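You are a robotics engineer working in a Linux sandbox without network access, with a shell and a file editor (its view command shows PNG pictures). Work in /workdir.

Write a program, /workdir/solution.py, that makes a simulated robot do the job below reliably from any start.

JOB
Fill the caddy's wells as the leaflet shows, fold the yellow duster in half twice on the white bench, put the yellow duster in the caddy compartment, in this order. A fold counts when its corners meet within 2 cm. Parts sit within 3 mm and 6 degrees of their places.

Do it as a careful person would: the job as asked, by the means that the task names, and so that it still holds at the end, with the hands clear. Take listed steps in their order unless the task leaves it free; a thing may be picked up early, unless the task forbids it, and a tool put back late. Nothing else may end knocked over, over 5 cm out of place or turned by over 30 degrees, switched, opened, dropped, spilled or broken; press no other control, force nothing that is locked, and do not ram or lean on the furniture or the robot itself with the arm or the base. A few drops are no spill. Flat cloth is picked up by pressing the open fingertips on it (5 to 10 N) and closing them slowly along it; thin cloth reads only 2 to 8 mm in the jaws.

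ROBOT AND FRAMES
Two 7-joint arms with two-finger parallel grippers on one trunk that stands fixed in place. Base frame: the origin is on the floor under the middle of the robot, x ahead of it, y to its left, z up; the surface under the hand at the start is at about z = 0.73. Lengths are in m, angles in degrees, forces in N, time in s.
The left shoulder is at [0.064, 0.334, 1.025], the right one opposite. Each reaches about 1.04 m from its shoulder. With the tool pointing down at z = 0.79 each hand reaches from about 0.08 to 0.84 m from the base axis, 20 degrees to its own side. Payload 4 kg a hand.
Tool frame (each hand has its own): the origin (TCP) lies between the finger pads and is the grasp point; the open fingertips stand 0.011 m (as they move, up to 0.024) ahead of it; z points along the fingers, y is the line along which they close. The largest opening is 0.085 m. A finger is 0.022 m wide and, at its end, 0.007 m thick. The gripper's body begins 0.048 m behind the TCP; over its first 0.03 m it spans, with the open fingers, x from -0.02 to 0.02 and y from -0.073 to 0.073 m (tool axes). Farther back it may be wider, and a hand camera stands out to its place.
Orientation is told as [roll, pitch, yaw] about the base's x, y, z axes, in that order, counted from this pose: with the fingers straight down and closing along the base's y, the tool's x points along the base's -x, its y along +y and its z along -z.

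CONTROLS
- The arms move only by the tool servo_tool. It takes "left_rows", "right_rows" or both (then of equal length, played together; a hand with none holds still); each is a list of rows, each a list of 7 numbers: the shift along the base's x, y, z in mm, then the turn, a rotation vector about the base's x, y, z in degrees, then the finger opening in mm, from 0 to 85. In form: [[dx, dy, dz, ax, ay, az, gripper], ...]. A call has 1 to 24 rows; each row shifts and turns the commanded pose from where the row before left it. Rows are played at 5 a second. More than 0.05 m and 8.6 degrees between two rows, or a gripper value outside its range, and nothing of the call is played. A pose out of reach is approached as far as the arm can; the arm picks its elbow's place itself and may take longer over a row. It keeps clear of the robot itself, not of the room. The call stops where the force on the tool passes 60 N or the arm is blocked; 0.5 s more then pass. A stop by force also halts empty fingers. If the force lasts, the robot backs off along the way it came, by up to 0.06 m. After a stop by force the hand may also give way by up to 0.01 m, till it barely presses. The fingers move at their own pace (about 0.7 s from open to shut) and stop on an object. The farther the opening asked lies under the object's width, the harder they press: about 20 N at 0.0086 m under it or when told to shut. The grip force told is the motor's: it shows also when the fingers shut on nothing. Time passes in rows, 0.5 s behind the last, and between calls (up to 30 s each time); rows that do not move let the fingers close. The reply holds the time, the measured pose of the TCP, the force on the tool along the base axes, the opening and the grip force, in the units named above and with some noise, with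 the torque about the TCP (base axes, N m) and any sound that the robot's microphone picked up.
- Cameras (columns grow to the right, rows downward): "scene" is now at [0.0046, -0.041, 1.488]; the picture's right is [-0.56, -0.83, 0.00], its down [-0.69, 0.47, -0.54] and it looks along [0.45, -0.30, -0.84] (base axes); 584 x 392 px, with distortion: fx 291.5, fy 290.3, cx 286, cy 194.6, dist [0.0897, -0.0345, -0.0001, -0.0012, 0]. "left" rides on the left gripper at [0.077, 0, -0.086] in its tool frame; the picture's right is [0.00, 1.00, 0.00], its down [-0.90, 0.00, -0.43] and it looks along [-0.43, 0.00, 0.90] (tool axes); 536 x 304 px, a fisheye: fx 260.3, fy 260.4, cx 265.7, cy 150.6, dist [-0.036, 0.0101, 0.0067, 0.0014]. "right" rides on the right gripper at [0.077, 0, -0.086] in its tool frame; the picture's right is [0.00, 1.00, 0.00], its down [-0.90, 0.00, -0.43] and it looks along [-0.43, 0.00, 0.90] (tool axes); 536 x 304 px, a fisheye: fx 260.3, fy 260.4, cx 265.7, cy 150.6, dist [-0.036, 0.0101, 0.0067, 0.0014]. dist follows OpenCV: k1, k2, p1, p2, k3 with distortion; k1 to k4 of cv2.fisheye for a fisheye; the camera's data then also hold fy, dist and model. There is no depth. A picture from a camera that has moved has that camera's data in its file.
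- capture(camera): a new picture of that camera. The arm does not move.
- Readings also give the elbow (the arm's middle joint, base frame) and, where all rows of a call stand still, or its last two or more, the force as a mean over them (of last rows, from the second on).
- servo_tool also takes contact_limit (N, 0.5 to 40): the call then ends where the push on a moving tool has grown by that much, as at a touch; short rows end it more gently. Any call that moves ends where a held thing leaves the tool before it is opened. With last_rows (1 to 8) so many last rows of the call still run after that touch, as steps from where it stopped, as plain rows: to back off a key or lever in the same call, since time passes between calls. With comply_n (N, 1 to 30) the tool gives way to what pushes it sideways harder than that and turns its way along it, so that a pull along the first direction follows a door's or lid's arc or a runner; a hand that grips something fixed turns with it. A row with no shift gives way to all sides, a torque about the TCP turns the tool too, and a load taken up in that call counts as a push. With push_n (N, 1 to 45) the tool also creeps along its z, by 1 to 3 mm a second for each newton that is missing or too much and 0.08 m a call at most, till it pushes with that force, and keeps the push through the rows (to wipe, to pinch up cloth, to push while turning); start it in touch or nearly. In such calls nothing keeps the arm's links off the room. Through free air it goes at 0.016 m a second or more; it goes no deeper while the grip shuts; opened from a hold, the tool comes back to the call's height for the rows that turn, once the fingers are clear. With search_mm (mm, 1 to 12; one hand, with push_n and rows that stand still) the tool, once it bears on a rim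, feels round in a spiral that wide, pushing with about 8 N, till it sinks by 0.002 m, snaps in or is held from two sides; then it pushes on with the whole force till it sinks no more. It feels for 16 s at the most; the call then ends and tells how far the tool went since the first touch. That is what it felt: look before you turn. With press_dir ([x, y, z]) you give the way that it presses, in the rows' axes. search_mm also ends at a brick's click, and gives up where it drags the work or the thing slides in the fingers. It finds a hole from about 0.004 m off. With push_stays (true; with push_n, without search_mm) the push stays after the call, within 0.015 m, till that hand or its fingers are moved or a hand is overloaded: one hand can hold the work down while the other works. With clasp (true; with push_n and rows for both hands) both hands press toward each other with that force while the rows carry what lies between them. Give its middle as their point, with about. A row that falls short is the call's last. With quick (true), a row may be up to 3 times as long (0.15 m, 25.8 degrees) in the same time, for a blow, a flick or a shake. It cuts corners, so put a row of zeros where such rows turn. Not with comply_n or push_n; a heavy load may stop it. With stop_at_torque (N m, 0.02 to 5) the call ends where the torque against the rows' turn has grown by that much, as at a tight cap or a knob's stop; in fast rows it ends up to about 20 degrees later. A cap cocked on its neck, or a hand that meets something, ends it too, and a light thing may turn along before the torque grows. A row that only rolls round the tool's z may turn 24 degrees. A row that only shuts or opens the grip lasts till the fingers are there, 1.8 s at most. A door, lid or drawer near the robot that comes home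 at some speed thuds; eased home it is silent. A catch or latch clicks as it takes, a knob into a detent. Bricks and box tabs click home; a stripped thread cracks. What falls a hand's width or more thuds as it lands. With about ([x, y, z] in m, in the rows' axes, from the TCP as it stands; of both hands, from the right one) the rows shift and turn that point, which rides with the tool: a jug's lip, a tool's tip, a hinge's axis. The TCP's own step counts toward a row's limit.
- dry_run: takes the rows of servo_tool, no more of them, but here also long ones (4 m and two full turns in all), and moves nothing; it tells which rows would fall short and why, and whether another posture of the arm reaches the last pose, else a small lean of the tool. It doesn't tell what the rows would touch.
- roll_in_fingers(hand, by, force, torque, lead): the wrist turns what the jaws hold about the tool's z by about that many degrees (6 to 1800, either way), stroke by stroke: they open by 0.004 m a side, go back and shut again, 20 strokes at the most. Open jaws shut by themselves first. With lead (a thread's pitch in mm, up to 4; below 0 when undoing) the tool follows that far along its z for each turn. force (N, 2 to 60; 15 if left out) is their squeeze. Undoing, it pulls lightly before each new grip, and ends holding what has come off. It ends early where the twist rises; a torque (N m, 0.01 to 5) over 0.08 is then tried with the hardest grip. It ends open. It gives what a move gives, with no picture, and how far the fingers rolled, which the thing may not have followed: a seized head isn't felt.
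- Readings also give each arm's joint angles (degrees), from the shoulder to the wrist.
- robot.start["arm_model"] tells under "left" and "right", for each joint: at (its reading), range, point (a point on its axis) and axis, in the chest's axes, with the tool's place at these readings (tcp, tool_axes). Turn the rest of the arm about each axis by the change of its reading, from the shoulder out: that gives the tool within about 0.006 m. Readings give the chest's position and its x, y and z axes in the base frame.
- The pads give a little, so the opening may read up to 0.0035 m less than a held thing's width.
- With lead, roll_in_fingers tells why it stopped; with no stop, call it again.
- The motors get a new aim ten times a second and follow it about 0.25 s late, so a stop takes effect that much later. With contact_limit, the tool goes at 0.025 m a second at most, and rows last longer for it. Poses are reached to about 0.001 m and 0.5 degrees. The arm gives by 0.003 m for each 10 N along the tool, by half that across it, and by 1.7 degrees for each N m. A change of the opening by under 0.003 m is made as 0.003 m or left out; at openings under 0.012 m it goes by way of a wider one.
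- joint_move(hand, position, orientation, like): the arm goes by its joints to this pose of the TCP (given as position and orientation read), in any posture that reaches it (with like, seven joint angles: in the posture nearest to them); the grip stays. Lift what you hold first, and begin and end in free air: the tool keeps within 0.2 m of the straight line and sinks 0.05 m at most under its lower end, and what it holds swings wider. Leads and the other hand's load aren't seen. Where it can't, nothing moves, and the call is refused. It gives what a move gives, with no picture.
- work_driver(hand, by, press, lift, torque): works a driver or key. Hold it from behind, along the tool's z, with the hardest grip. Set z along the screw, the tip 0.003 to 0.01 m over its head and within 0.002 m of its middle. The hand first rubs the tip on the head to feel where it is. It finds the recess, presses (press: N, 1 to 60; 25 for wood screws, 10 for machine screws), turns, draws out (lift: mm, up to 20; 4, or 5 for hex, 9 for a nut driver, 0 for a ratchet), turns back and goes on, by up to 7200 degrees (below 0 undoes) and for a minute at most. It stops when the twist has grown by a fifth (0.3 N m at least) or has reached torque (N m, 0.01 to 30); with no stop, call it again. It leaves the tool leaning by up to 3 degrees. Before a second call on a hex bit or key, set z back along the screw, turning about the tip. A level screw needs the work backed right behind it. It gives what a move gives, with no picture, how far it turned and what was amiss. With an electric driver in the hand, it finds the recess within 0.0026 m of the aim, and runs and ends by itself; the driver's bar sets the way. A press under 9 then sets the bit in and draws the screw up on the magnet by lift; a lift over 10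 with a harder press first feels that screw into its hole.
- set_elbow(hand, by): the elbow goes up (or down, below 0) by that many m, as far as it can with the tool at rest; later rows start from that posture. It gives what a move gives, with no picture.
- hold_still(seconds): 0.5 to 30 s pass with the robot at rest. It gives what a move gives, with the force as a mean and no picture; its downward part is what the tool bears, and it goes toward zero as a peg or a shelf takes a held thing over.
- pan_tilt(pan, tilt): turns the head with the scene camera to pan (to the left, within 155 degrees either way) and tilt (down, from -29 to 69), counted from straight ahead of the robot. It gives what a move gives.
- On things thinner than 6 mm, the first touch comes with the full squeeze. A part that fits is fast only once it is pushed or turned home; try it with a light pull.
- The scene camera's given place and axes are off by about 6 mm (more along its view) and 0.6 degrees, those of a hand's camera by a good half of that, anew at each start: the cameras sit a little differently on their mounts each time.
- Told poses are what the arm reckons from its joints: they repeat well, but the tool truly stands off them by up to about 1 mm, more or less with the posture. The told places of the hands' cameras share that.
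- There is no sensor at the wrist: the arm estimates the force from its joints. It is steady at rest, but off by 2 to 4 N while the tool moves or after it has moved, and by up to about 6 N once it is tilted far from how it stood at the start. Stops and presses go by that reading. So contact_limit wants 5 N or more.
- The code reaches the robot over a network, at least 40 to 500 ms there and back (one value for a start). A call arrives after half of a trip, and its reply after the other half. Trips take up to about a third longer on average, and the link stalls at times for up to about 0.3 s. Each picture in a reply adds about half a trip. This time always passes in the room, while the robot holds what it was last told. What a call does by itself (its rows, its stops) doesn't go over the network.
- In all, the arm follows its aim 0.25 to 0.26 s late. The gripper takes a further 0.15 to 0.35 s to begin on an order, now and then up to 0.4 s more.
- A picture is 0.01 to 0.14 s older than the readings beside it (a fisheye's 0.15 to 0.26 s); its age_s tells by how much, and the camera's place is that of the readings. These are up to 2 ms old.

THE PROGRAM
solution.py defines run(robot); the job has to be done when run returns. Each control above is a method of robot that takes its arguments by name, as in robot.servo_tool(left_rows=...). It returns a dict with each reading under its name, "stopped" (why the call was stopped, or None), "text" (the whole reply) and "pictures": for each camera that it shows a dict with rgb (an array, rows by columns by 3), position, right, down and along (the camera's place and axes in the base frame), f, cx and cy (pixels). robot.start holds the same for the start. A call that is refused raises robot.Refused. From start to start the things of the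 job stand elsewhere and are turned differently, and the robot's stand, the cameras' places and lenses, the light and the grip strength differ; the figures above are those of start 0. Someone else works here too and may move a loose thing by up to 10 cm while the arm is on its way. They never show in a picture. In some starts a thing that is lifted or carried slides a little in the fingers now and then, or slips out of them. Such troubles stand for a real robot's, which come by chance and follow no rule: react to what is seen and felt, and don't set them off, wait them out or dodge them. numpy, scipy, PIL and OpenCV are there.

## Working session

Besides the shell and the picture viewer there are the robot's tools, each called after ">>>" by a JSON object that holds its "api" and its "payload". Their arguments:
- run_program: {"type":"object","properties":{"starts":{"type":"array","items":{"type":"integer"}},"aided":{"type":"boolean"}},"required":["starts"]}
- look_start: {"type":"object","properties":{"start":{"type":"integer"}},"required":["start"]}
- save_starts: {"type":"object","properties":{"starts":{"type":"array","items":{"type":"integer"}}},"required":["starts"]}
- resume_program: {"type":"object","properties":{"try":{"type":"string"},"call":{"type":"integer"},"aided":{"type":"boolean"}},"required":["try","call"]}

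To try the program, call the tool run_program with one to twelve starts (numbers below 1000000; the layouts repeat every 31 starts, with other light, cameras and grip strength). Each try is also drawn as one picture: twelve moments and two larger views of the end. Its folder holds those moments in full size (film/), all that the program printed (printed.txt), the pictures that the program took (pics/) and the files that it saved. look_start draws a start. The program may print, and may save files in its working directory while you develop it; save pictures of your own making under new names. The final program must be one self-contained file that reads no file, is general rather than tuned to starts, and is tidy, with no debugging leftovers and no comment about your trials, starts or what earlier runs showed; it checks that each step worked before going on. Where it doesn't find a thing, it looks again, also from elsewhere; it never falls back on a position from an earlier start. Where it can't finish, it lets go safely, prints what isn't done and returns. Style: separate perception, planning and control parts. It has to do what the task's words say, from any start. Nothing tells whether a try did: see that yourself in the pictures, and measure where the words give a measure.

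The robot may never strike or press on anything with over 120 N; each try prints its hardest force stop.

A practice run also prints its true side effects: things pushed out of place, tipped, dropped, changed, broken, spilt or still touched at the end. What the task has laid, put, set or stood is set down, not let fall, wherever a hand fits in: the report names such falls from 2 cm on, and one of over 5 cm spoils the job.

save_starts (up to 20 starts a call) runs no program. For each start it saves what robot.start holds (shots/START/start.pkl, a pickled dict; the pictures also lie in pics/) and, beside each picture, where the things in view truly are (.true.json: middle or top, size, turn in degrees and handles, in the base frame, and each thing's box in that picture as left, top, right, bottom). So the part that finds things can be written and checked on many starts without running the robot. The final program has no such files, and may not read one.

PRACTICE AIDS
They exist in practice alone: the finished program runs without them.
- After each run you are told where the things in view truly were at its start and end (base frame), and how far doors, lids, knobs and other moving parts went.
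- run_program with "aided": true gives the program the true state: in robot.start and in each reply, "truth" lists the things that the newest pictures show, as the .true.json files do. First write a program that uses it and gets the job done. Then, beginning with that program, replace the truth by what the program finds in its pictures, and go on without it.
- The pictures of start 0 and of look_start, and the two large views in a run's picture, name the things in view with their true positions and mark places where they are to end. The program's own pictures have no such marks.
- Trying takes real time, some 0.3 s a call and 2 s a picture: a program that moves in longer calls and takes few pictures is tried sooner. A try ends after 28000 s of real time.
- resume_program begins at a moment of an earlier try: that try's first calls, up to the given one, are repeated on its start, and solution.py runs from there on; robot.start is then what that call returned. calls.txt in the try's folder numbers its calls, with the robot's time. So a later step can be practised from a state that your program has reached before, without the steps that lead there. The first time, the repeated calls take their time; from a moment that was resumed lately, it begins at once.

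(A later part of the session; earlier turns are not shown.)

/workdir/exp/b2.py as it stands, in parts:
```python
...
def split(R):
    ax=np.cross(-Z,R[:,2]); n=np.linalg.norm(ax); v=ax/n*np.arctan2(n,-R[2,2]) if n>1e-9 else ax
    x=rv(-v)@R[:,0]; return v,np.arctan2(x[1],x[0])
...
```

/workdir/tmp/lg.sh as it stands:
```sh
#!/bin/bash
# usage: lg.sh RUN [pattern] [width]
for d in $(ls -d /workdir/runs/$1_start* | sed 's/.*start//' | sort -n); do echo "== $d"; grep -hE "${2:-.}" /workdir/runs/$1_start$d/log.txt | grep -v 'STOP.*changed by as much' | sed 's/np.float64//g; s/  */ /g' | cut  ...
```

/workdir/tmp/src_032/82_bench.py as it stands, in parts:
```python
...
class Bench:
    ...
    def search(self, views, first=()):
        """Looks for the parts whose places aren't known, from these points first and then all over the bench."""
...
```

>>> {"api": "run_program", "payload": {"starts": [0,1,17,12,2,3,5,6,10,13,28,19], "aided": true}}

```text
start 0: the program ran to its end; ended at 438 s after 270 calls; force stops 0; side effects: none; picture: runs/033_start0/film.png
truly, at the start (base frame, m): wooden caddy middle [0.359, -0.197, 0.752], turned -90.0 degrees; green wax pot middle [0.449, -0.031, 0.752], turned -7.0 degrees; orange polish bottle middle [0.666, -0.066, 0.768], turned 56.0 degrees; blue polish bottle middle [0.438, -0.352, 0.768], turned -85.0 degrees; white swab tube middle [0.556, -0.043, 0.764], turned -9.0 degrees; red buffing brush middle [0.605, -0.049, 0.766], turned -137.0 degrees; yellow duster middle [0.426, -0.558, 0.73], its own corners [[0.309, -0.417, 0.731], [0.285, -0.665, 0.731], [0.535, -0.692, 0.731], [0.559, -0.444, 0.731]], 100% lying open; white bench top [0.497, -0.377, 0.73], turned -90.0 degrees; caddy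 compartment top [0.333, -0.197, 0.745], turned -90.0 degrees; polishing project board middle [0.402, -0.197, 0.734], turned -90.0 degrees; polishing kit leaflet middle [0.686, -0.347, 0.863], turned -90.0 degrees; primer can middle [0.717, -0.677, 0.809], turned -105.0 degrees
truly, at the end (base frame, m): wooden caddy middle [0.359, -0.197, 0.752], turned -90.0 degrees; green wax pot middle [0.449, -0.031, 0.752], turned -7.0 degrees; orange polish bottle middle [0.666, -0.066, 0.768], turned 56.0 degrees; blue polish bottle middle [0.438, -0.352, 0.768], turned -85.0 degrees; white swab tube middle [0.556, -0.043, 0.764], turned -9.0 degrees; red buffing brush middle [0.605, -0.049, 0.766], turned -137.0 degrees; yellow duster middle [0.326, -0.203, 0.748], its own corners [[0.259, -0.261, 0.747], [0.269, -0.266, 0.747], [0.274, -0.263, 0.746], [0.265, -0.255, 0.748]], 28% lying open; white bench top [0.497, -0.377, 0.73], turned -90.0 degrees; caddy compartment top [0.333, -0.197, 0.745], turned -90.0 degrees; polishing project board middle [0.402, -0.197, 0.734], turned -90.0 degrees; polishing kit leaflet middle [0.689, -0.347, 0.863], turned -89.0 degrees

start 1: the program ran to its end; ended at 392 s after 212 calls; force stops 0; side effects: none; picture: runs/033_start1/film.png
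truly, at the start (base frame, m): wooden caddy middle [0.352, -0.287, 0.752], turned 88.0 degrees; green wax pot middle [0.541, -0.376, 0.752], turned 41.0 degrees; orange polish bottle middle [0.411, -0.096, 0.777], turned -179.0 degrees; blue polish bottle middle [0.642, -0.033, 0.768], turned 83.0 degrees; white swab tube middle [0.521, -0.048, 0.764], turned -32.0 degrees; red buffing brush middle [0.354, -0.093, 0.775], turned -44.0 degrees; yellow duster middle [0.419, -0.504, 0.73], its own corners [[0.291, -0.373, 0.731], [0.286, -0.622, 0.731], [0.539, -0.629, 0.731], [0.543, -0.38, 0.73]], 100% lying open; white bench top [0.497, -0.377, 0.73], turned -90.0 degrees; caddy compartment top [0.378, -0.288, 0.745], turned 88.0 degrees; polishing project board middle [0.385, -0.198, 0.734], turned -88.0 degrees; light switch rocker middle [0.784, -0.2, 1.193], turned to 7.0 degrees (shut -7.0, open 7.0); primer can middle [0.717, -0.677, 0.809], turned -105.0 degrees; polishing kit leaflet middle [0.686, -0.347, 0.863], turned -90.0 degrees; door lever middle [0.822, 0.161, 1.021], turned to -0.0 degrees (shut 0.0, open 40.0)
truly, at the end (base frame, m): wooden caddy middle [0.352, -0.287, 0.752], turned 88.0 degrees; green wax pot middle [0.507, -0.406, 0.752], turned 27.0 degrees; orange polish bottle middle [0.411, -0.096, 0.777], turned -179.0 degrees; blue polish bottle middle [0.642, -0.033, 0.768], turned 83.0 degrees; white swab tube middle [0.521, -0.048, 0.764], turned -32.0 degrees; red buffing brush middle [0.354, -0.093, 0.775], turned -44.0 degrees; yellow duster middle [0.391, -0.292, 0.75], its own corners [[0.325, -0.347, 0.747], [0.327, -0.335, 0.747], [0.334, -0.351, 0.746], [0.331, -0.341, 0.748]], 28% lying open; white bench top [0.497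, -0.377, 0.73], turned -90.0 degrees; caddy compartment top [0.378, -0.288, 0.745], turned 88.0 degrees; polishing project board middle [0.385, -0.198, 0.734], turned -88.0 degrees; polishing kit leaflet middle [0.689, -0.348, 0.863], turned -89.0 degrees
truly, parts that move: light switch rocker turns from -7 (shut) to 7 (open) degrees: 7 at the start, 7 to 7 on the way, 7 at the end; door lever turns from 0 (shut) to 40 (open) degrees: -0 at the start, -0 to -0 on the way, -0 at the end

start 17: the program ran to its end; ended at 346 s after 199 calls; force stops 0; side effects: none; picture: runs/033_start17/film.png
truly, at the start (base frame, m): wooden caddy middle [0.36, -0.212, 0.752], turned -87.0 degrees; green wax pot middle [0.618, -0.078, 0.752], turned -157.0 degrees; orange polish bottle middle [0.535, -0.207, 0.777], turned -8.0 degrees; blue polish bottle middle [0.492, -0.388, 0.769], turned -126.0 degrees; white swab tube middle [0.529, -0.287, 0.773], turned 81.0 degrees; red buffing brush middle [0.532, -0.101, 0.775], turned -159.0 degrees; yellow duster middle [0.419, -0.503, 0.73], its own corners [[0.291, -0.373, 0.731], [0.287, -0.622, 0.731], [0.539, -0.629, 0.731], [0.543, -0.379, 0.731]], 100% lying open; white bench top [0.497, -0.377, 0.73], turned -90.0 degrees; caddy compartment top [0.334, -0.213, 0.745], turned -87.0 degrees; primer can middle [0.717, -0.677, 0.809], turned -105.0 degrees; light switch rocker middle [0.784, -0.2, 1.193], turned to 7.0 degrees (shut -7.0, open 7.0); polishing kit leaflet middle [0.686, -0.347, 0.863], turned -90.0 degrees; door lever middle [0.822, 0.162, 1.021], turned to -0.0 degrees (shut 0.0, open 40.0); polishing project board middle [0.403, -0.21, 0.734], turned -87.0 degrees; silicone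 tub middle [0.697, -0.857, 0.78], turned -76.0 degrees
truly, at the end (base frame, m): wooden caddy middle [0.36, -0.212, 0.752], turned -87.0 degrees; green wax pot middle [0.618, -0.078, 0.752], turned -157.0 degrees; orange polish bottle middle [0.535, -0.207, 0.777], turned -8.0 degrees; blue polish bottle middle [0.427, -0.354, 0.745], turned 90.0 degrees; white swab tube middle [0.529, -0.287, 0.773], turned 81.0 degrees; red buffing brush middle [0.532, -0.101, 0.775], turned -159.0 degrees; yellow duster middle [0.326, -0.22, 0.748], its own corners [[0.26, -0.28, 0.746], [0.269, -0.283, 0.746], [0.277, -0.276, 0.746], [0.266, -0.276, 0.748]], 27% lying open; white bench top [0.497, -0.377, 0.73], turned -90.0 degrees; caddy compartment top [0.334, -0.213, 0.745], turned -87.0 degrees; polishing project board middle [0.403, -0.21, 0.734], turned -87.0 degrees; polishing kit leaflet middle [0.688, -0.347, 0.863], turned -90.0 degrees
truly, parts that move: light switch rocker turns from -7 (shut) to 7 (open) degrees: 7 at the start, 7 to 7 on the way, 7 at the end; door lever turns from 0 (shut) to 40 (open) degrees: -0 at the start, -0 to -0 on the way, -0 at the end

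start 12: the program ran to its end; ended at 345 s after 205 calls; force stops 0; side effects: none; picture: runs/033_start12/film.png
truly, at the start (base frame, m): wooden caddy middle [0.361, -0.156, 0.752], turned -86.0 degrees; green wax pot middle [0.54, -0.376, 0.752], turned 121.0 degrees; orange polish bottle middle [0.397, -0.323, 0.777], turned -166.0 degrees; blue polish bottle middle [0.558, -0.096, 0.777], turned -123.0 degrees; white swab tube middle [0.526, -0.252, 0.773], turned -177.0 degrees; red buffing brush middle [0.695, -0.056, 0.766], turned -179.0 degrees; yellow duster middle [0.418, -0.571, 0.73], its own corners [[0.281, -0.45, 0.731], [0.294, -0.699, 0.731], [0.546, -0.688, 0.731], [0.533, -0.44, 0.731]], 100% lying open; white bench top [0.497, -0.377, 0.73], turned -90.0 degrees; caddy compartment top [0.335, -0.158, 0.745], turned -86.0 degrees; polishing project board middle [0.402, -0.197, 0.734], turned -90.0 degrees; polishing kit leaflet middle [0.686, -0.347, 0.863], turned -90.0 degrees; door lever middle [0.822, 0.162, 1.021], turned to -0.0 degrees (shut 0.0, open 40.0)
truly, at the end (base frame, m): wooden caddy middle [0.361, -0.156, 0.752], turned -86.0 degrees; green wax pot middle [0.54, -0.376, 0.752], turned 121.0 degrees; orange polish bottle middle [0.397, -0.323, 0.777], turned -166.0 degrees; blue polish bottle middle [0.558, -0.096, 0.777], turned -123.0 degrees; white swab tube middle [0.526, -0.252, 0.773], turned -177.0 degrees; red buffing brush middle [0.695, -0.056, 0.766], turned -179.0 degrees; yellow duster middle [0.328, -0.161, 0.748], its own corners [[0.269, -0.223, 0.747], [0.273, -0.225, 0.747], [0.277, -0.222, 0.746], [0.275, -0.218, 0.748]], 27% lying open; white bench top [0.497, -0.377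, 0.73], turned -90.0 degrees; caddy compartment top [0.335, -0.158, 0.745], turned -86.0 degrees; polishing project board middle [0.402, -0.197, 0.734], turned -90.0 degrees; polishing kit leaflet middle [0.686, -0.347, 0.863], turned -90.0 degrees
truly, parts that move: door lever turns from 0 (shut) to 40 (open) degrees: -0 at the start, -0 to -0 on the way, -0 at the end

start 2: the program ran to its end; ended at 346 s after 214 calls; force stops 0; side effects: none; picture: runs/033_start2/film.png
truly, at the start (base frame, m): wooden caddy middle [0.429, 0.079, 0.752], turned -45.0 degrees; green wax pot middle [0.595, 0.13, 0.761], turned 44.0 degrees; orange polish bottle middle [0.691, 0.091, 0.769], turned 111.0 degrees; blue polish bottle middle [0.387, 0.252, 0.768], turned -53.0 degrees; white swab tube middle [0.528, 0.381, 0.764], turned 61.0 degrees; red buffing brush middle [0.641, 0.055, 0.766], turned 117.0 degrees; yellow duster middle [0.687, -0.095, 0.73], its own corners [[0.504, -0.093, 0.731], [0.678, -0.273, 0.731], [0.861, -0.099, 0.731], [0.688, 0.08, 0.73]], 100% lying open; white bench top [0.653, 0.049, 0.73], turned -45.0 degrees; caddy compartment top [0.41, 0.061, 0.745], turned -45.0 degrees; polishing project board middle [0.459, 0.11, 0.734], turned -45.0 degrees; polishing kit leaflet middle [0.766, 0.204, 0.863], turned -45.0 degrees; door lever middle [0.503, 0.66, 1.021], turned to -0.0 degrees (shut 0.0, open 40.0)
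truly, at the end (base frame, m): wooden caddy middle [0.429, 0.079, 0.752], turned -45.0 degrees; green wax pot middle [0.595, 0.13, 0.761], turned 44.0 degrees; orange polish bottle middle [0.691, 0.09, 0.768], turned 111.0 degrees; blue polish bottle middle [0.387, 0.252, 0.768], turned -53.0 degrees; white swab tube middle [0.528, 0.381, 0.764], turned 61.0 degrees; red buffing brush middle [0.641, 0.055, 0.766], turned 117.0 degrees; yellow duster middle [0.408, 0.048, 0.748], its own corners [[0.406, -0.039, 0.746], [0.414, -0.036, 0.746], [0.419, -0.029, 0.746], [0.403, -0.03, 0.748]], 28% lying open; white bench top [0.653, 0.049, 0.73], turned -45.0 degrees; caddy compartment top [0.41, 0.061, 0.745], turned -45.0 degrees; polishing project board middle [0.459, 0.11, 0.734], turned -45.0 degrees; door lever middle [0.503, 0.66, 1.021], turned to -0.0 degrees (shut 0.0, open 40.0); polishing kit leaflet middle [0.766, 0.204, 0.863], turned -45.0 degrees; light switch rocker middle [0.731, 0.377, 1.193], turned to 7.0 degrees (shut -7.0, open 7.0)
truly, parts that move: door lever turns from 0 (shut) to 40 (open) degrees: -0 at the start, -0 to -0 on the way, -0 at the end; light switch rocker turns from -7 (shut) to 7 (open) degrees: 7 at the start, 7 to 7 on the way, 7 at the end

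start 3: the program ran to its end; ended at 354 s after 186 calls; force stops 0; side effects: none; picture: runs/033_start3/film.png
truly, at the start (base frame, m): wooden caddy middle [0.499, 0.15, 0.752], turned -45.0 degrees; green wax pot middle [0.642, 0.446, 0.752], turned -157.0 degrees; orange polish bottle middle [0.726, 0.141, 0.768], turned 148.0 degrees; blue polish bottle middle [0.539, 0.412, 0.768], turned 24.0 degrees; white swab tube middle [0.697, 0.222, 0.773], turned -72.0 degrees; red buffing brush middle [0.6, 0.298, 0.775], turned -128.0 degrees; yellow duster middle [0.758, -0.025, 0.73], its own corners [[0.575, -0.023, 0.731], [0.749, -0.202, 0.731], [0.932, -0.029, 0.731], [0.758, 0.151, 0.731]], 100% lying open; white bench top [0.724, 0.12, 0.73], turned -45.0 degrees; caddy compartment top [0.481, 0.132, 0.745], turned -45.0 degrees; polishing project board middle [0.53, 0.18, 0.734], turned -45.0 degrees; light switch rocker middle [0.802, 0.448, 1.193], turned to 7.0 degrees (shut -7.0, open 7.0); polishing kit leaflet middle [0.836, 0.275, 0.863], turned -45.0 degrees; door lever middle [0.573, 0.731, 1.021], turned to -0.0 degrees (shut 0.0, open 40.0)
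truly, at the end (base frame, m): wooden caddy middle [0.499, 0.15, 0.752], turned -45.0 degrees; green wax pot middle [0.642, 0.446, 0.752], turned -157.0 degrees; orange polish bottle middle [0.726, 0.141, 0.768], turned 148.0 degrees; blue polish bottle middle [0.539, 0.412, 0.768], turned 24.0 degrees; white swab tube middle [0.697, 0.222, 0.773], turned -71.0 degrees; red buffing brush middle [0.6, 0.298, 0.775], turned -128.0 degrees; yellow duster middle [0.477, 0.131, 0.75], its own corners [[0.47, 0.041, 0.754], [0.464, 0.051, 0.748], [0.47, 0.057, 0.746], [0.48, 0.05, 0.758]], 27% lying open; white bench top [0.724, 0.12, 0.73], turned -45.0 degrees; caddy compartment top [0.481, 0.132, 0.745], turned -45.0 degrees; polishing project board middle [0.53, 0.18, 0.734], turned -45.0 degrees; door middle [0.369, 0.935, 0.999], turned to 0.0 degrees (shut 0.0, open 100.0); polishing kit leaflet middle [0.836, 0.275, 0.863], turned -45.0 degrees; door lever middle [0.573, 0.731, 1.021], turned to -0.0 degrees (shut 0.0, open 40.0)
truly, parts that move: light switch rocker turns from -7 (shut) to 7 (open) degrees: 7 at the start, 7 to 7 on the way, 7 at the end; door lever turns from 0 (shut) to 40 (open) degrees: -0 at the start, -0 to -0 on the way, -0 at the end; door turns from 0 (shut) to 100 (open) degrees: 0 at the start, 0 to 0 on the way, 0 at the end

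start 5: the program ran to its end; ended at 361 s after 210 calls; force stops 0; side effects: none; picture: runs/033_start5/film.png
truly, at the start (base frame, m): wooden caddy middle [0.524, -0.027, 0.752], turned 52.0 degrees; green wax pot middle [0.4, 0.176, 0.761], turned -137.0 degrees; orange polish bottle middle [0.674, 0.102, 0.777], turned -123.0 degrees; blue polish bottle middle [0.454, 0.232, 0.777], turned -1.0 degrees; white swab tube middle [0.554, 0.341, 0.764], turned 157.0 degrees; red buffing brush middle [0.437, 0.125, 0.775], turned -113.0 degrees; yellow duster middle [0.723, -0.131, 0.73], its own corners [[0.54, -0.129, 0.731], [0.713, -0.308, 0.731], [0.897, -0.135, 0.731], [0.723, 0.045, 0.731]], 100% lying open; white bench top [0.689, 0.014, 0.73], turned -45.0 degrees; caddy compartment top [0.545, -0.043, 0.745], turned 52.0 degrees; light switch rocker middle [0.766, 0.342, 1.193], turned to 7.0 degrees (shut -7.0, open 7.0); polishing project board middle [0.479, 0.078, 0.734], turned -46.0 degrees; polishing kit leaflet middle [0.801, 0.169, 0.863], turned -45.0 degrees; door lever middle [0.538, 0.625, 1.021], turned to -0.0 degrees (shut 0.0, open 40.0)
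truly, at the end (base frame, m): wooden caddy middle [0.524, -0.027, 0.752], turned 52.0 degrees; green wax pot middle [0.4, 0.176, 0.761], turned -137.0 degrees; orange polish bottle middle [0.674, 0.102, 0.777], turned -123.0 degrees; blue polish bottle middle [0.454, 0.232, 0.777], turned -1.0 degrees; white swab tube middle [0.554, 0.341, 0.764], turned 157.0 degrees; red buffing brush middle [0.437, 0.125, 0.775], turned -113.0 degrees; yellow duster middle [0.553, -0.049, 0.748], its own corners [[0.467, -0.059, 0.748], [0.469, -0.059, 0.747], [0.476, -0.059, 0.746], [0.476, -0.058, 0.749]], 28% lying open; white bench top [0.689, 0.014, 0.73], turned -45.0 degrees; caddy compartment top [0.545, -0.043, 0.745], turned 52.0 degrees; polishing project board middle [0.479, 0.078, 0.734], turned -46.0 degrees; door lever middle [0.538, 0.625, 1.021], turned to -0.0 degrees (shut 0.0, open 40.0); polishing kit leaflet middle [0.801, 0.169, 0.863], turned -45.0 degrees; light switch rocker middle [0.766, 0.342, 1.193], turned to 7.0 degrees (shut -7.0, open 7.0); door middle [0.334, 0.829, 0.999], turned to 0.0 degrees (shut 0.0, open 100.0)
truly, parts that move: light switch rocker turns from -7 (shut) to 7 (open) degrees: 7 at the start, 7 to 7 on the way, 7 at the end; door lever turns from 0 (shut) to 40 (open) degrees: -0 at the start, -0 to -0 on the way, -0 at the end; door turns from 0 (shut) to 100 (open) degrees: 0 at the start, 0 to 0 on the way, 0 at the end

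start 6: the program ran to its end; ended at 301 s after 185 calls; force stops 0; side effects: none; picture: runs/033_start6/film.png
truly, at the start (base frame, m): wooden caddy middle [0.395, 0.069, 0.752], turned -139.0 degrees; green wax pot middle [0.518, 0.237, 0.761], turned -45.0 degrees; orange polish bottle middle [0.68, 0.077, 0.744], turned 38.0 degrees; blue polish bottle middle [0.637, 0.041, 0.768], turned -30.0 degrees; white swab tube middle [0.513, 0.354, 0.764], turned 151.0 degrees; red buffing brush middle [0.574, 0.421, 0.766], turned 15.0 degrees; yellow duster middle [0.696, -0.146, 0.73], its own corners [[0.514, -0.165, 0.731], [0.707, -0.323, 0.731], [0.869, -0.13, 0.731], [0.676, 0.027, 0.731]], 100% lying open; white bench top [0.653, 0.049, 0.73], turned -45.0 degrees; caddy compartment top [0.378, 0.089, 0.745], turned -139.0 degrees; polishing project board middle [0.459, 0.11, 0.734], turned -45.0 degrees; polishing kit leaflet middle [0.766, 0.204, 0.863], turned -45.0 degrees; door lever middle [0.503, 0.66, 1.021], turned to -0.0 degrees (shut 0.0, open 40.0)
truly, at the end (base frame, m): wooden caddy middle [0.395, 0.069, 0.752], turned -139.0 degrees; green wax pot middle [0.518, 0.237, 0.761], turned -45.0 degrees; orange polish bottle middle [0.68, 0.077, 0.744], turned 38.0 degrees; blue polish bottle middle [0.637, 0.041, 0.768], turned -30.0 degrees; white swab tube middle [0.513, 0.354, 0.764], turned 151.0 degrees; red buffing brush middle [0.574, 0.421, 0.766], turned 15.0 degrees; yellow duster middle [0.622, -0.105, 0.733], its own corners [[0.536, -0.116, 0.732], [0.538, -0.112, 0.732], [0.541, -0.11, 0.731], [0.547, -0.118, 0.733]], 28% lying open; white bench top [0.653, 0.049, 0.73], turned -45.0 degrees;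 caddy compartment top [0.378, 0.089, 0.745], turned -139.0 degrees; door lever middle [0.503, 0.66, 1.021], turned to -0.0 degrees (shut 0.0, open 40.0); polishing project board middle [0.459, 0.11, 0.734], turned -45.0 degrees; polishing kit leaflet middle [0.766, 0.204, 0.863], turned -45.0 degrees; light switch rocker middle [0.731, 0.377, 1.193], turned to 7.0 degrees (shut -7.0, open 7.0); primer can middle [1.021, -0.007, 0.809], turned -60.0 degrees
truly, parts that move: door lever turns from 0 (shut) to 40 (open) degrees: -0 at the start, -0 to -0 on the way, -0 at the end; light switch rocker turns from -7 (shut) to 7 (open) degrees: 7 at the start, 7 to 7 on the way, 7 at the end

start 10: the program ran to its end; ended at 384 s after 212 calls; force stops 0; side effects: none; picture: runs/033_start10/film.png
truly, at the start (base frame, m): wooden caddy middle [0.483, 0.09, 0.752], turned 137.0 degrees; green wax pot middle [0.581, 0.247, 0.761], turned 18.0 degrees; orange polish bottle middle [0.729, 0.122, 0.768], turned -156.0 degrees; blue polish bottle middle [0.477, 0.358, 0.768], turned -59.0 degrees; white swab tube middle [0.554, 0.303, 0.773], turned 163.0 degrees; red buffing brush middle [0.559, 0.419, 0.766], turned 62.0 degrees; yellow duster middle [0.732, -0.137, 0.73], its own corners [[0.549, -0.132, 0.731], [0.719, -0.314, 0.731], [0.905, -0.144, 0.731], [0.735, 0.038, 0.731]], 100% lying open; white bench top [0.689, 0.085, 0.73], turned -45.0 degrees; caddy compartment top [0.501, 0.109, 0.745], turned 137.0 degrees; polishing project board middle [0.494, 0.145, 0.734], turned -45.0 degrees; light switch rocker middle [0.766, 0.413, 1.193], turned to 7.0 degrees (shut -7.0, open 7.0); polishing kit leaflet middle [0.801, 0.239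, 0.863], turned -45.0 degrees
truly, at the end (base frame, m): wooden caddy middle [0.483, 0.09, 0.752], turned 137.0 degrees; green wax pot middle [0.581, 0.247, 0.761], turned 18.0 degrees; orange polish bottle middle [0.729, 0.122, 0.768], turned -156.0 degrees; blue polish bottle middle [0.477, 0.358, 0.768], turned -59.0 degrees; white swab tube middle [0.554, 0.303, 0.773], turned 164.0 degrees; red buffing brush middle [0.559, 0.419, 0.766], turned 62.0 degrees; yellow duster middle [0.51, 0.113, 0.748], its own corners [[0.513, 0.026, 0.747], [0.513, 0.029, 0.746], [0.514, 0.035, 0.746], [0.512, 0.035, 0.749]], 28% lying open; white bench top [0.689, 0.085, 0.73], turned -45.0 degrees; caddy compartment top [0.501, 0.109, 0.745], turned 137.0 degrees; polishing project board middle [0.494, 0.145, 0.734], turned -45.0 degrees; door middle [0.334, 0.899, 0.999], turned to 0.0 degrees (shut 0.0, open 100.0); polishing kit leaflet middle [0.801, 0.239, 0.863], turned -45.0 degrees; door lever middle [0.538, 0.695, 1.021], turned to -0.0 degrees (shut 0.0, open 40.0)
truly, parts that move: light switch rocker turns from -7 (shut) to 7 (open) degrees: 7 at the start, 7 to 7 on the way, 7 at the end; door turns from 0 (shut) to 100 (open) degrees: 0 at the start, 0 to 0 on the way, 0 at the end; door lever turns from 0 (shut) to 40 (open) degrees: -0 at the start, -0 to -0 on the way, -0 at the end

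start 13: the program ran to its end; ended at 281 s after 164 calls; force stops 0; side effects: none; picture: runs/033_start13/film.png
truly, at the start (base frame, m): wooden caddy middle [0.457, -0.042, 0.752], turned -37.0 degrees; green wax pot middle [0.618, 0.072, 0.761], turned 21.0 degrees; orange polish bottle middle [0.717, 0.004, 0.768], turned -50.0 degrees; blue polish bottle middle [0.511, 0.173, 0.777], turned -45.0 degrees; white swab tube middle [0.524, 0.262, 0.764], turned -98.0 degrees; red buffing brush middle [0.609, 0.258, 0.766], turned -169.0 degrees; yellow duster middle [0.74, -0.233, 0.73], its own corners [[0.558, -0.212, 0.731], [0.712, -0.408, 0.731], [0.912, -0.254, 0.731], [0.758, -0.058, 0.731]], 100% lying open; white bench top [0.689, -0.057, 0.73], turned -45.0 degrees; caddy compartment top [0.441, -0.063, 0.745], turned -37.0 degrees; polishing project board middle [0.494, 0.004, 0.734], turned -45.0 degrees; door lever middle [0.538, 0.554, 1.021], turned to -0.0 degrees (shut 0.0, open 40.0); polishing kit leaflet middle [0.801, 0.098, 0.863], turned -45.0 degrees
truly, at the end (base frame, m): wooden caddy middle [0.457, -0.042, 0.752], turned -37.0 degrees; green wax pot middle [0.618, 0.072, 0.761], turned 21.0 degrees; orange polish bottle middle [0.717, 0.004, 0.768], turned -50.0 degrees; blue polish bottle middle [0.511, 0.173, 0.777], turned -45.0 degrees; white swab tube middle [0.524, 0.262, 0.764], turned -98.0 degrees; red buffing brush middle [0.609, 0.258, 0.766], turned -169.0 degrees; yellow duster middle [0.438, -0.07, 0.749], its own corners [[0.448, -0.154, 0.748], [0.455, -0.155, 0.749], [0.461, -0.147, 0.746], [0.447, -0.145, 0.75]], 28% lying open; white bench top [0.689, -0.057, 0.73], turned -45.0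 degrees; caddy compartment top [0.441, -0.063, 0.745], turned -37.0 degrees; polishing project board middle [0.494, 0.004, 0.734], turned -45.0 degrees; door lever middle [0.538, 0.554, 1.021], turned to -0.0 degrees (shut 0.0, open 40.0); polishing kit leaflet middle [0.801, 0.098, 0.863], turned -45.0 degrees; light switch rocker middle [0.766, 0.271, 1.193], turned to 7.0 degrees (shut -7.0, open 7.0)
truly, parts that move: door lever turns from 0 (shut) to 40 (open) degrees: -0 at the start, -0 to -0 on the way, -0 at the end; light switch rocker turns from -7 (shut) to 7 (open) degrees: 7 at the start, 7 to 7 on the way, 7 at the end

start 28: the program ran to its end; ended at 406 s after 200 calls; force stops 0; side effects: none; picture: runs/033_start28/film.png
truly, at the start (base frame, m): wooden caddy middle [0.418, 0.131, 0.752], turned -135.0 degrees; green wax pot middle [0.509, 0.294, 0.761], turned 111.0 degrees; orange polish bottle middle [0.558, 0.24, 0.777], turned -136.0 degrees; blue polish bottle middle [0.447, 0.354, 0.777], turned -46.0 degrees; white swab tube middle [0.526, 0.382, 0.764], turned 10.0 degrees; red buffing brush middle [0.638, 0.127, 0.766], turned -71.0 degrees; yellow duster middle [0.687, -0.025, 0.73], its own corners [[0.504, -0.023, 0.731], [0.678, -0.202, 0.731], [0.861, -0.029, 0.731], [0.688, 0.151, 0.731]], 100% lying open; white bench top [0.653, 0.12, 0.73], turned -45.0 degrees; caddy compartment top [0.399, 0.15, 0.745], turned -135.0 degrees; polishing kit leaflet middle [0.766, 0.275, 0.863], turned -45.0 degrees; light switch rocker middle [0.731, 0.448, 1.193], turned to 7.0 degrees (shut -7.0, open 7.0); polishing project board middle [0.428, 0.184, 0.734], turned -46.0 degrees; door lever middle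 [0.503, 0.731, 1.021], turned to -0.0 degrees (shut 0.0, open 40.0)
truly, at the end (base frame, m): wooden caddy middle [0.418, 0.131, 0.752], turned -135.0 degrees; green wax pot middle [0.509, 0.294, 0.761], turned 111.0 degrees; orange polish bottle middle [0.558, 0.24, 0.777], turned -136.0 degrees; blue polish bottle middle [0.447, 0.354, 0.777], turned -46.0 degrees; white swab tube middle [0.526, 0.382, 0.764], turned 10.0 degrees; red buffing brush middle [0.638, 0.127, 0.766], turned -71.0 degrees; yellow duster middle [0.389, 0.152, 0.748], its own corners [[0.301, 0.154, 0.748], [0.306, 0.153, 0.747], [0.31, 0.153, 0.746], [0.311, 0.151, 0.749]], 27% lying open; white bench top [0.653, 0.12, 0.73], turned -45.0 degrees; caddy compartment top [0.399, 0.15, 0.745], turned -135.0 degrees; polishing project board middle [0.428, 0.184, 0.734], turned -46.0 degrees; door middle [0.298, 0.935, 0.999], turned to 0.0 degrees (shut 0.0, open 100.0); door lever middle [0.503, 0.731, 1.021], turned to -0.0 degrees (shut 0.0, open 40.0); polishing kit leaflet middle [0.766, 0.275, 0.863], turned -45.0 degrees
truly, parts that move: light switch rocker turns from -7 (shut) to 7 (open) degrees: 7 at the start, 7 to 7 on the way, 7 at the end; door lever turns from 0 (shut) to 40 (open) degrees: -0 at the start, -0 to -0 on the way, -0 at the end; door turns from 0 (shut) to 100 (open) degrees: 0 at the start, 0 to 0 on the way, 0 at the end

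start 19: the program ran to its end; ended at 368 s after 178 calls; force stops 0; side effects: none; picture: runs/033_start19/film.png
truly, at the start (base frame, m): wooden caddy middle [0.511, -0.021, 0.752], turned 147.0 degrees; green wax pot middle [0.523, 0.328, 0.752], turned 32.0 degrees; orange polish bottle middle [0.632, 0.134, 0.777], turned -131.0 degrees; blue polish bottle middle [0.45, 0.202, 0.777], turned 92.0 degrees; white swab tube middle [0.557, 0.286, 0.764], turned 134.0 degrees; red buffing brush middle [0.759, 0.035, 0.766], turned -139.0 degrees; yellow duster middle [0.723, -0.131, 0.73], its own corners [[0.54, -0.129, 0.731], [0.713, -0.308, 0.731], [0.897, -0.135, 0.731], [0.723, 0.045, 0.731]], 100% lying open; white bench top [0.689, 0.014, 0.73], turned -45.0 degrees; caddy compartment top [0.526, 0.001, 0.745], turned 147.0 degrees; polishing project board middle [0.494, 0.074, 0.734], turned -45.0 degrees
truly, at the end (base frame, m): wooden caddy middle [0.511, -0.021, 0.752], turned 147.0 degrees; green wax pot middle [0.523, 0.328, 0.752], turned 32.0 degrees; orange polish bottle middle [0.632, 0.134, 0.777], turned -131.0 degrees; blue polish bottle middle [0.45, 0.202, 0.777], turned 92.0 degrees; white swab tube middle [0.557, 0.286, 0.764], turned 134.0 degrees; red buffing brush middle [0.759, 0.035, 0.766], turned -139.0 degrees; yellow duster middle [0.537, 0.008, 0.749], its own corners [[0.552, -0.076, 0.752], [0.56, -0.073, 0.75], [0.566, -0.064, 0.746], [0.549, -0.067, 0.753]], 28% lying open; white bench top [0.689, 0.014, 0.73], turned -45.0 degrees; caddy compartment top [0.526, 0.001, 0.745], turned 147.0 degrees; polishing project board middle [0.494, 0.074, 0.734], turned -45.0 degrees; door lever middle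 [0.538, 0.625, 1.021], turned to -0.0 degrees (shut 0.0, open 40.0); polishing kit leaflet middle [0.801, 0.169, 0.863], turned -45.0 degrees; door middle [0.334, 0.829, 0.999], turned to 0.0 degrees (shut 0.0, open 100.0)
truly, parts that move: door lever turns from 0 (shut) to 40 (open) degrees: -0 at the start, -0 to -0 on the way, -0 at the end; door turns from 0 (shut) to 100 (open) degrees: 0 at the start, 0 to 0 on the way, 0 at the end; light switch rocker turns from -7 (shut) to 7 (open) degrees: 7 at the start, 7 to 7 on the way, 7 at the end
```

```bash
cd /workdir; tmp/lg.sh 033 'VAR|REL (swung|fold2|pressed|twisted|dragged|pushed|clamped|hang3|laid |end)|SETBACK|EXC|STOW|CLAMP' 200 | python3 -c "
import sys,re
o=''
for l in sys.stdin:
    l=l.strip()
    if l.startswith('=='): print(o); o=l+' '; seen=False; continue
    m=re.search(r'REL (\w+).*max (\d+) top (-?\d+)\s*(gap \d+)?',l)
    if m:
        if m[1]=='swung': o+='| swung %s '%m[4]
        elif int(m[2])<200: o+='| %s %s/%s '%(m[1],m[2],m[3])
        else: o+='| d '
    else: o+='| '+re.sub(r'\[.*\]','',l.split(' ',1)[1])[:70]+' '
print(o)"
```

```text
== 0 | VAR (-0.17, 6, 1) | d | swung gap 10 | d | d | CLAMP 1.9  | fold2 10/15 | pressed 11/15 | twisted 11/17 | dragged 11/17 | pushed 12/16 | clamped 11/16 | CLAMP 3.3  | hang3 18/160 | STOW 45  50.00000000000001 | laid 18/36 | end 15/30 
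== 1 | VAR (-0.18, 6, 0) | d | swung gap 7 | d | CLAMP 2.0  | fold2 7/16 | pressed 7/17 | twisted 7/18 | dragged 7/16 | pushed 8/18 | pushed 8/18 | pushed 8/19 | clamped 8/18 | CLAMP 2.8  | hang3 10/157 | STOW 45  48.530170352334395 | laid 17/37 | end 17/35 
== 2 | VAR (-0.17, 6, 1) | d | swung gap 7 | d | d | CLAMP 2.0  | fold2 9/19 | dragged 9/20 | pressed 9/16 | twisted 9/15 | dragged 9/16 | pushed 10/16 | clamped 9/16 | CLAMP 2.9  | hang3 40/160 | STOW 45  50.00000000000001 | laid 21/38 | SETBACK the right hand did not get there: the arm fell short | EXC ^^^^^^^^^^^^^^^^^^^^^^^^^^^^^^^^^^^^^^^^ | File "solution.py", lin 
== 3 | VAR (-0.18, 6, 1) | d | swung gap 10 | d | CLAMP 2.0  | fold2 36/24 | dragged 36/21 | pressed 35/20 | twisted 34/21 | dragged 35/21 | clamped 35/21 | CLAMP 2.9  | hang3 34/162 | STOW 45  50.00000000000001 | laid 27/40 | SETBACK the right hand did not get there: the arm fell short | EXC ^^^^^^^^^^^^^^^^^^^^^^^^^^^^^^^^^^^^^^^^ | File "solution.py", lin 
== 5 | VAR (-0.17, 6, 0) | d | swung gap 9 | d | d | CLAMP 2.0  | fold2 10/16 | pressed 10/16 | twisted 8/17 | dragged 8/16 | pushed 9/18 | pushed 9/18 | clamped 9/18 | CLAMP 3.2  | hang3 20/156 | STOW 42  50.00000000000001 | laid 16/34 | end 9/31 
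== 6 | VAR (-0.18, 3, 0) | swung gap 11 | d | CLAMP 2.0  | fold2 11/16 | pressed 11/15 | twisted 11/17 | dragged 11/16 | SETBACK the folded duster could not be pushed to the bench's edge | EXC Traceback (most recent call last): | File "solution.py", line 2456 
== 10 | VAR (-0.17, 10, 0) | d | swung gap 9 | d | d | CLAMP 1.9  | fold2 11/17 | dragged 11/15 | pressed 11/15 | twisted 10/25 | dragged 10/16 | pushed 11/15 | clamped 14/15 | CLAMP 3.2  | hang3 19/161 | STOW 45  50.00000000000001 | laid 14/39 | end 9/30 
== 12 | VAR (-0.18, 10, 1) | d | swung gap 10 | d | CLAMP 2.4  | fold2 8/19 | pressed 8/18 | twisted 8/19 | dragged 7/18 | pushed 8/19 | pushed 8/19 | pushed 8/19 | clamped 9/19 | CLAMP 3.2  | hang3 47/157 | STOW 45  45.256402372492765 | laid 12/38 | end 8/33 
== 13 | VAR (-0.18, 10, 1) | d | swung gap 11 | d | CLAMP 2.0  | fold2 11/16 | pressed 11/16 | twisted 11/17 | dragged 11/17 | clamped 10/17 | CLAMP 3.1  | hang3 16/159 | STOW 45  50.00000000000001 | laid 20/37 | end 15/32 
== 17 | VAR (-0.17, 3, 1) | d | swung gap 9 | d | d | CLAMP 1.9  | fold2 7/18 | pressed 7/17 | twisted 8/18 | dragged 8/18 | pushed 11/17 | clamped 13/16 | CLAMP 11.5  | hang3 45/163 | STOW 45  48.530170352334395 | laid 25/42 | end 17/31 
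== 19 | VAR (-0.18, 6, 1) | d | swung gap 11 | d | CLAMP 2.0  | fold2 10/15 | pressed 10/15 | twisted 10/17 | dragged 10/16 | pushed 9/15 | clamped 9/15 | CLAMP 3.1  | hang3 18/158 | STOW 45  50.00000000000001 | laid 25/39 | end 19/31 
== 28 | VAR (-0.17, 3, 1) | d | swung gap 9 | d | d | CLAMP 2.0  | fold2 10/16 | dragged 10/14 | pressed 10/14 | twisted 10/15 | dragged 10/14 | clamped 12/14 | CLAMP 3.1  | hang3 18/160 | STOW 42  50.00000000000001 | laid 12/40 | end 10/30 
```

```bash
cd /workdir; sed 's/np.float64//g; s/  */ /g' runs/033_start3/log.txt | grep -v 'changed by as much' | cut -c1-170 | sed -n '10,28p;38,70p'; echo; sed 's/np.float64//g; s/  */ /g' runs/033_start6/log.txt | grep -v 'changed by as much' | cut -c1-150 | tail -22; cat tmp/cw.py
```

```text
 88.8 SPOT (-169 -120) (-170 -120) 19.0 19.0
 106.3 GLANCE (array([1, 1, 1, 1]), '(-297 -242) (-45 -247) (-40 0) (-292 8)', np.True_)
 106.3 REL flat (-293 8 1) (-297 -242 1) (-45 -249 1) (-40 1 1) max 357 top 1 
 114.7 PRESS [((-2.5), 9, (5.7)), ((-1.5), 11, (6.7))]
 119.5 GATHERED [array([-0.1, -1.1, 5.7]), array([-0.4, -0.9, 5.9])]
 127.4 FIRM [2.0, 2.3]
 128.6 FLANKS [104.5 106. 110. 105.5]
 128.6 REL pinched (-274 7 1) (-280 -242 1) (-59 -247 1) (-60 2 1) max 333 top 16 [105, 109, 112, 109]
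 131.6 WAY 0
 152.7 REL fold1 (-291 -16 1) (-288 -265 2) (-284 -262 1) (-283 -17 1) max 250 top 18 gap 8
 174.0 FIND 1 (array([0, 0, 1, 1]), '(-317 -129) (-68 -114) (-77 10) (-324 -5)', array([ 0., 0., -2., 0.]))
 177.0 FIND 2 (array([1, 1, 1, 1]), '(-318 -130) (-73 -111) (-77 10) (-324 -5)', array([-3., -3., -3., 1.]))
 177.0 REL swung (-320 -132 -2) (-71 -112 2) (-74 -112 1) (-322 -122 -3) max 251 top 11 gap 10
 177.0 TO EDGE [-0.8061 -0. 0. ]
 185.1 FACES (-304 -65) (18, -1, 0) [0.9982 0.0592 0. ]
 191.6 LOW None [-57. 94. -41. 128. 54. -36. -32.] [-1. -2.1 0.8]
 191.6 REL low (-320 -132 -2) (-71 -112 2) (-74 -112 1) (-322 -122 -3) max 251 top 11 
 199.3 REL clamped (-320 -132 3) (-71 -112 2) (-74 -112 1) (-322 -122 3) max 251 top 11 
 199.3 CLAMP 2.0 [-0.5 -0.9 0.1]
 247.2 REL dragged (-97 -173 1) (-112 -175 2) (-118 -173 1) (-88 -153 1) max 36 top 21 
 247.2 TURN SPOT (-156 -103) (-155 -105)
 258.0 GLANCE (array([1, 1, 1, 0]), '(-221 -170) (-99 -171) (-90 -46) (-217 -44)', np.False_)
 263.0 FIND 1 (array([1, 1, 1, 1]), '(-220 -172) (-98 -170) (-93 -46) (-220 -50)', array([-3., 0., 2., -2.]))
 269.7 GLANCE (array([1, 1, 1, 0]), '(-225 -166) (-97 -172) (-95 -44) (-220 -42)', np.True_)
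 277.9 PRESS [((0.2), 0, (5.1))]
 277.9 REL pressed (-99 -175 1) (-114 -176 2) (-120 -175 1) (-91 -156 1) max 35 top 20 
 284.8 REL twisted (-218 -47 2) (-203 -46 2) (-198 -47 1) (-226 -66 1) max 34 top 21 
 284.8 F [-1.3 -1.1 6.3]
 288.8 DRAGGED [1.8 1.6 3.7]
 296.5 FIND 1 (array([1, 1, 1, 1]), '(-319 -171) (-192 -169) (-195 -39) (-317 -45)', array([ 2., 5., -2., 2.]))
 296.5 REL dragged (-319 -46 1) (-303 -45 2) (-298 -47 1) (-327 -66 -1) max 35 top 21 
 296.5 SHORT BY 3
 301.5 REARRANGE [ 51. 62. 92. 70. -64. 101. -22.]
 306.4 REARRANGED [ 32. 39. 29. 68. -18. 77. -49.] 
 306.4 FACES (-304 -107) (18, -1, 0) [0.9998 0.0189 0. ]
 313.1 LOW None [-73. 112. -62. 125. -4. -16. 34.] [ 0.7 -1.3 0.8]
 313.1 REL low (-319 -46 1) (-303 -45 2) (-298 -47 1) (-327 -66 -1) max 35 top 21 
 320.8 REL clamped (-320 -47 0) (-305 -45 2) (-299 -46 1) (-327 -67 2) max 35 top 21 
 320.8 CLAMP 2.9 [-2.5 -1.9 3.8]
 326.9 LIFTED 2.9
 326.9 REL hang3 (-228 -45 155) (-228 -44 138) (-230 -46 133) (-226 -63 162) max 34 top 162 
 326.9 STOW 45 [-0.0013 1. 0. ] 50.00000000000001
 334.9 REL over (-235 260 217) (-235 257 199) (-233 250 196) (-219 257 225) max 33 top 225 
 343.3 REL laid (-233 124 23) (-231 136 20) (-223 135 16) (-218 122 38) max 27 top 40 
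 343.3 JOINTS [ 3. 90. -85. 54. -133. -79. 174.] [0.481, -0.3191, 1.029]
 353.8 SHORT 186 [('right', array([0.5199, 0.0796, 0.8614]), array([0.4537, 0.1542, 0.9044]), array([ 12., 98., -134., 54., -88., -109., 175.]))] time: 353.8 left_positio
 353.8 SETBACK the right hand did not get there: the arm fell short
 353.8 EXC ^^^^^^^^^^^^^^^^^^^^^^^^^^^^^^^^^^^^^^^^ | File "solution.py", line 2112, in find | views.append(self.bench.look_over(near + 0.08 * way, BENCH_TOP, (-0.035, 0.
 353.8 END cpu 11

 227.9 FIND 1 (array([1, 1, 1, 1]), '(-183 -156) (-62 -141) (-72 -7) (-196 -34)', array([-3., 11., 2., -1.]))
 227.9 SHORT BY 131
 233.9 GLANCE None
 240.1 FIND 1 (array([1, 1, 1, 1]), '(-183 -156) (-62 -142) (-72 -8) (-196 -34)', array([-3., 11., 2., -1.]))
 240.1 SHORT BY 131
 246.1 GLANCE None
 252.1 FIND 1 (array([1, 1, 1, 1]), '(-183 -156) (-62 -142) (-73 -7) (-196 -33)', array([-3., 11., 1., -0.]))
 252.1 SHORT BY 131
 258.1 GLANCE None
 264.3 FIND 1 (array([1, 1, 1, 1]), '(-183 -156) (-61 -141) (-72 -9) (-196 -34)', array([-2., 9., 2., -1.]))
 264.3 SHORT BY 131
 270.3 GLANCE None
 276.4 FIND 1 (array([1, 1, 1, 1]), '(-183 -156) (-62 -142) (-72 -9) (-196 -34)', array([-3., 10., 2., -1.]))
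 276.4 SHORT BY 131
 282.4 GLANCE None
 288.4 FIND 1 (array([1, 1, 1, 1]), '(-183 -156) (-61 -141) (-72 -8) (-196 -34)', array([-2., 10., 2., -1.]))
 288.4 SHORT BY 131
 294.6 GLANCE None
 300.6 FIND 1 (array([1, 1, 1, 1]), '(-183 -156) (-61 -141) (-72 -9) (-196 -34)', array([-2., 9., 2., -1.]))
 300.6 SETBACK the folded duster could not be pushed to the bench's edge
 300.6 EXC Traceback (most recent call last): | File "solution.py", line 2456, in run | try: (globals().get('run2') or _run)(_Spy(robot)) | ~~~~~~~~~~
 300.6 END cpu 10
from plan import *
# usage: cw.py RUN n starts... : last n right-hand pictures, full
run=sys.argv[1]; a,b=(int(x) if x else None for x in sys.argv[2].split(':')); ims=[]; S=float(os.environ.get('S',.6)); C=int(os.environ.get('C',4))
for s in sys.argv[3:]:
    V=[v for v in run_views(f'{run}_start{s}') if os.environ.get('CAM','right') in v.tag][a:b]
    for v in V:
        im=show(v,2); t=v.truth.get('yellow duster')
        if t: dots(im,v.project(np.array(t['own_corners'])),2,(255,0,0),2)
        im=cv2.resize(im,None,fx=S/2,fy=S/2,interpolation=cv2.INTER_AREA); cv2.putText(im,s+' '+v.tag[:3]+' '+v.by[1]+' '+v.by[2],(3,12),0,0.45,(0,0,255),1); ims.append(im)
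    ims+=[0*ims[0]]*(-len(ims)%C)
sheet(ims,C)
```

```bash
cd /workdir && sed 's/np.float64//g; s/  */ /g' runs/033_start3/log.txt | grep -v 'changed by as much' | cut -c1-170 | sed -n '28,37p'; tmp/lg.sh 033 'REL (hang3|laid |end)' 110 | head -48; S=.7 C=4 python3 tmp/cw.py 033 -4: 0 12 13 17 19
```

```text
 199.3 CLAMP 2.0 [-0.5 -0.9 0.1]
 210.1 REL laid2 (-78 -107 45) (-69 -124 2) (-74 -123 1) (-83 -100 40) max 47 top 45 
 210.1 JOINTS [ 37. 72. 9. 35. 7. 71. -72.] [0.3821, -0.0908, 1.1531]
 225.0 FIND 1 (array([1, 1, 1, 1]), '(-174 -120) (-53 -125) (-46 4) (-172 10)', array([-4., 6., 1., 7.]))
 225.0 REL fold2 (-53 -127 2) (-68 -127 2) (-73 -127 1) (-43 -105 1) max 36 top 24 
 225.0 TURN SPOT (-111 -58) (-155 -105)
 230.7 GLANCE (array([1, 1, 1, 1]), '(-174 -121) (-53 -126) (-42 4) (-170 11)', np.True_)
 238.6 PRESS [((0.7), 0, (5.6))]
 241.1 DRAGGED [-3. 1.3 3.8]
 247.2 FIND 1 (array([1, 1, 1, 1]), '(-220 -161) (-97 -172) (-90 -41) (-218 -36)', array([-2., 7., 3., 1.]))
== 0
 411.5 REL hang3 (-224 -62 156) (-232 -71 159) (-236 -75 157) (-224 -71 152) max 18 top 160 
 426.8 REL laid (-238 123 30) (-227 118 31) (-222 117 24) (-231 128 31) max 18 top 36 
 437.7 REL end (-238 116 17) (-228 111 17) (-223 114 16) (-232 122 18) max 15 top 30 
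== 1
 362.8 REL hang3 (-213 -73 152) (-216 -74 148) (-221 -76 147) (-213 -80 148) max 10 top 157 
 379.3 REL laid (-171 37 36) (-170 45 26) (-163 30 25) (-164 43 36) max 17 top 37 
 391.5 REL end (-172 30 17) (-170 42 17) (-163 26 16) (-166 36 18) max 17 top 35 
== 2
 321.1 REL hang3 (-211 -4 156) (-226 -8 157) (-232 -11 154) (-194 -21 145) max 40 top 160 
 336.3 REL laid (-236 119 32) (-226 113 29) (-218 111 23) (-230 125 34) max 21 top 38 
== 3
 326.9 REL hang3 (-228 -45 155) (-228 -44 138) (-230 -46 133) (-226 -63 162) max 34 top 162 
 343.3 REL laid (-233 124 23) (-231 136 20) (-223 135 16) (-218 122 38) max 27 top 40 
== 5
 337.0 REL hang3 (-219 -88 153) (-223 -86 149) (-238 -89 145) (-218 -94 149) max 20 top 156 
 350.6 REL laid (-204 104 31) (-206 103 23) (-202 99 16) (-198 98 31) max 16 top 34 
 361.0 REL end (-209 105 18) (-207 104 17) (-202 99 16) (-202 100 19) max 9 top 31 
== 6
== 10
 355.5 REL hang3 (-218 -35 159) (-228 -35 153) (-234 -39 149) (-218 -43 154) max 19 top 161 
 371.8 REL laid (-165 90 35) (-161 89 28) (-159 91 24) (-158 96 37) max 14 top 39 
 383.8 REL end (-166 83 17) (-164 85 16) (-159 88 16) (-161 90 19) max 9 top 30 
== 12
 317.8 REL hang3 (-201 -77 149) (-230 -75 151) (-239 -78 147) (-194 -91 147) max 47 top 157 
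 334.1 REL laid (-227 159 32) (-223 156 31) (-220 156 23) (-221 162 33) max 12 top 38 
 344.8 REL end (-228 154 17) (-224 152 17) (-220 155 16) (-222 159 18) max 8 top 33 
== 13
 255.4 REL hang3 (-222 -6 154) (-228 -6 156) (-234 -9 151) (-219 -14 151) max 16 top 159 
 270.6 REL laid (-241 108 30) (-235 100 30) (-225 99 22) (-232 112 32) max 20 top 37 
 281.3 REL end (-239 102 18) (-235 96 19) (-225 98 16) (-233 109 20) max 15 top 32 
== 17
 318.5 REL hang3 (-222 -58 158) (-245 -72 161) (-243 -77 153) (-201 -69 154) max 45 top 163 
 334.6 REL laid (-238 103 33) (-229 102 34) (-217 101 20) (-231 105 34) max 25 top 42 
 345.6 REL end (-237 97 16) (-228 94 16) (-220 101 16) (-231 101 18) max 17 top 31 
== 19
 335.4 REL hang3 (-223 -74 155) (-238 -77 156) (-240 -81 152) (-223 -82 151) max 18 top 158 
 353.5 REL laid (-163 38 29) (-153 35 26) (-141 33 18) (-156 45 31) max 25 top 39 
 367.3 REL end (-161 33 22) (-153 30 20) (-142 32 16) (-156 42 23) max 19 top 31 
== 28
 375.7 REL hang3 (-223 -68 160) (-236 -74 155) (-238 -76 152) (-222 -78 156) max 18 top 160 
 392.9 REL laid (-219 272 32) (-216 267 31) (-214 267 27) (-212 263 37) max 12 top 40 
 405.5 REL end (-225 273 18) (-222 269 17) (-219 266 16) (-220 264 19) max 10 top 30 
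```

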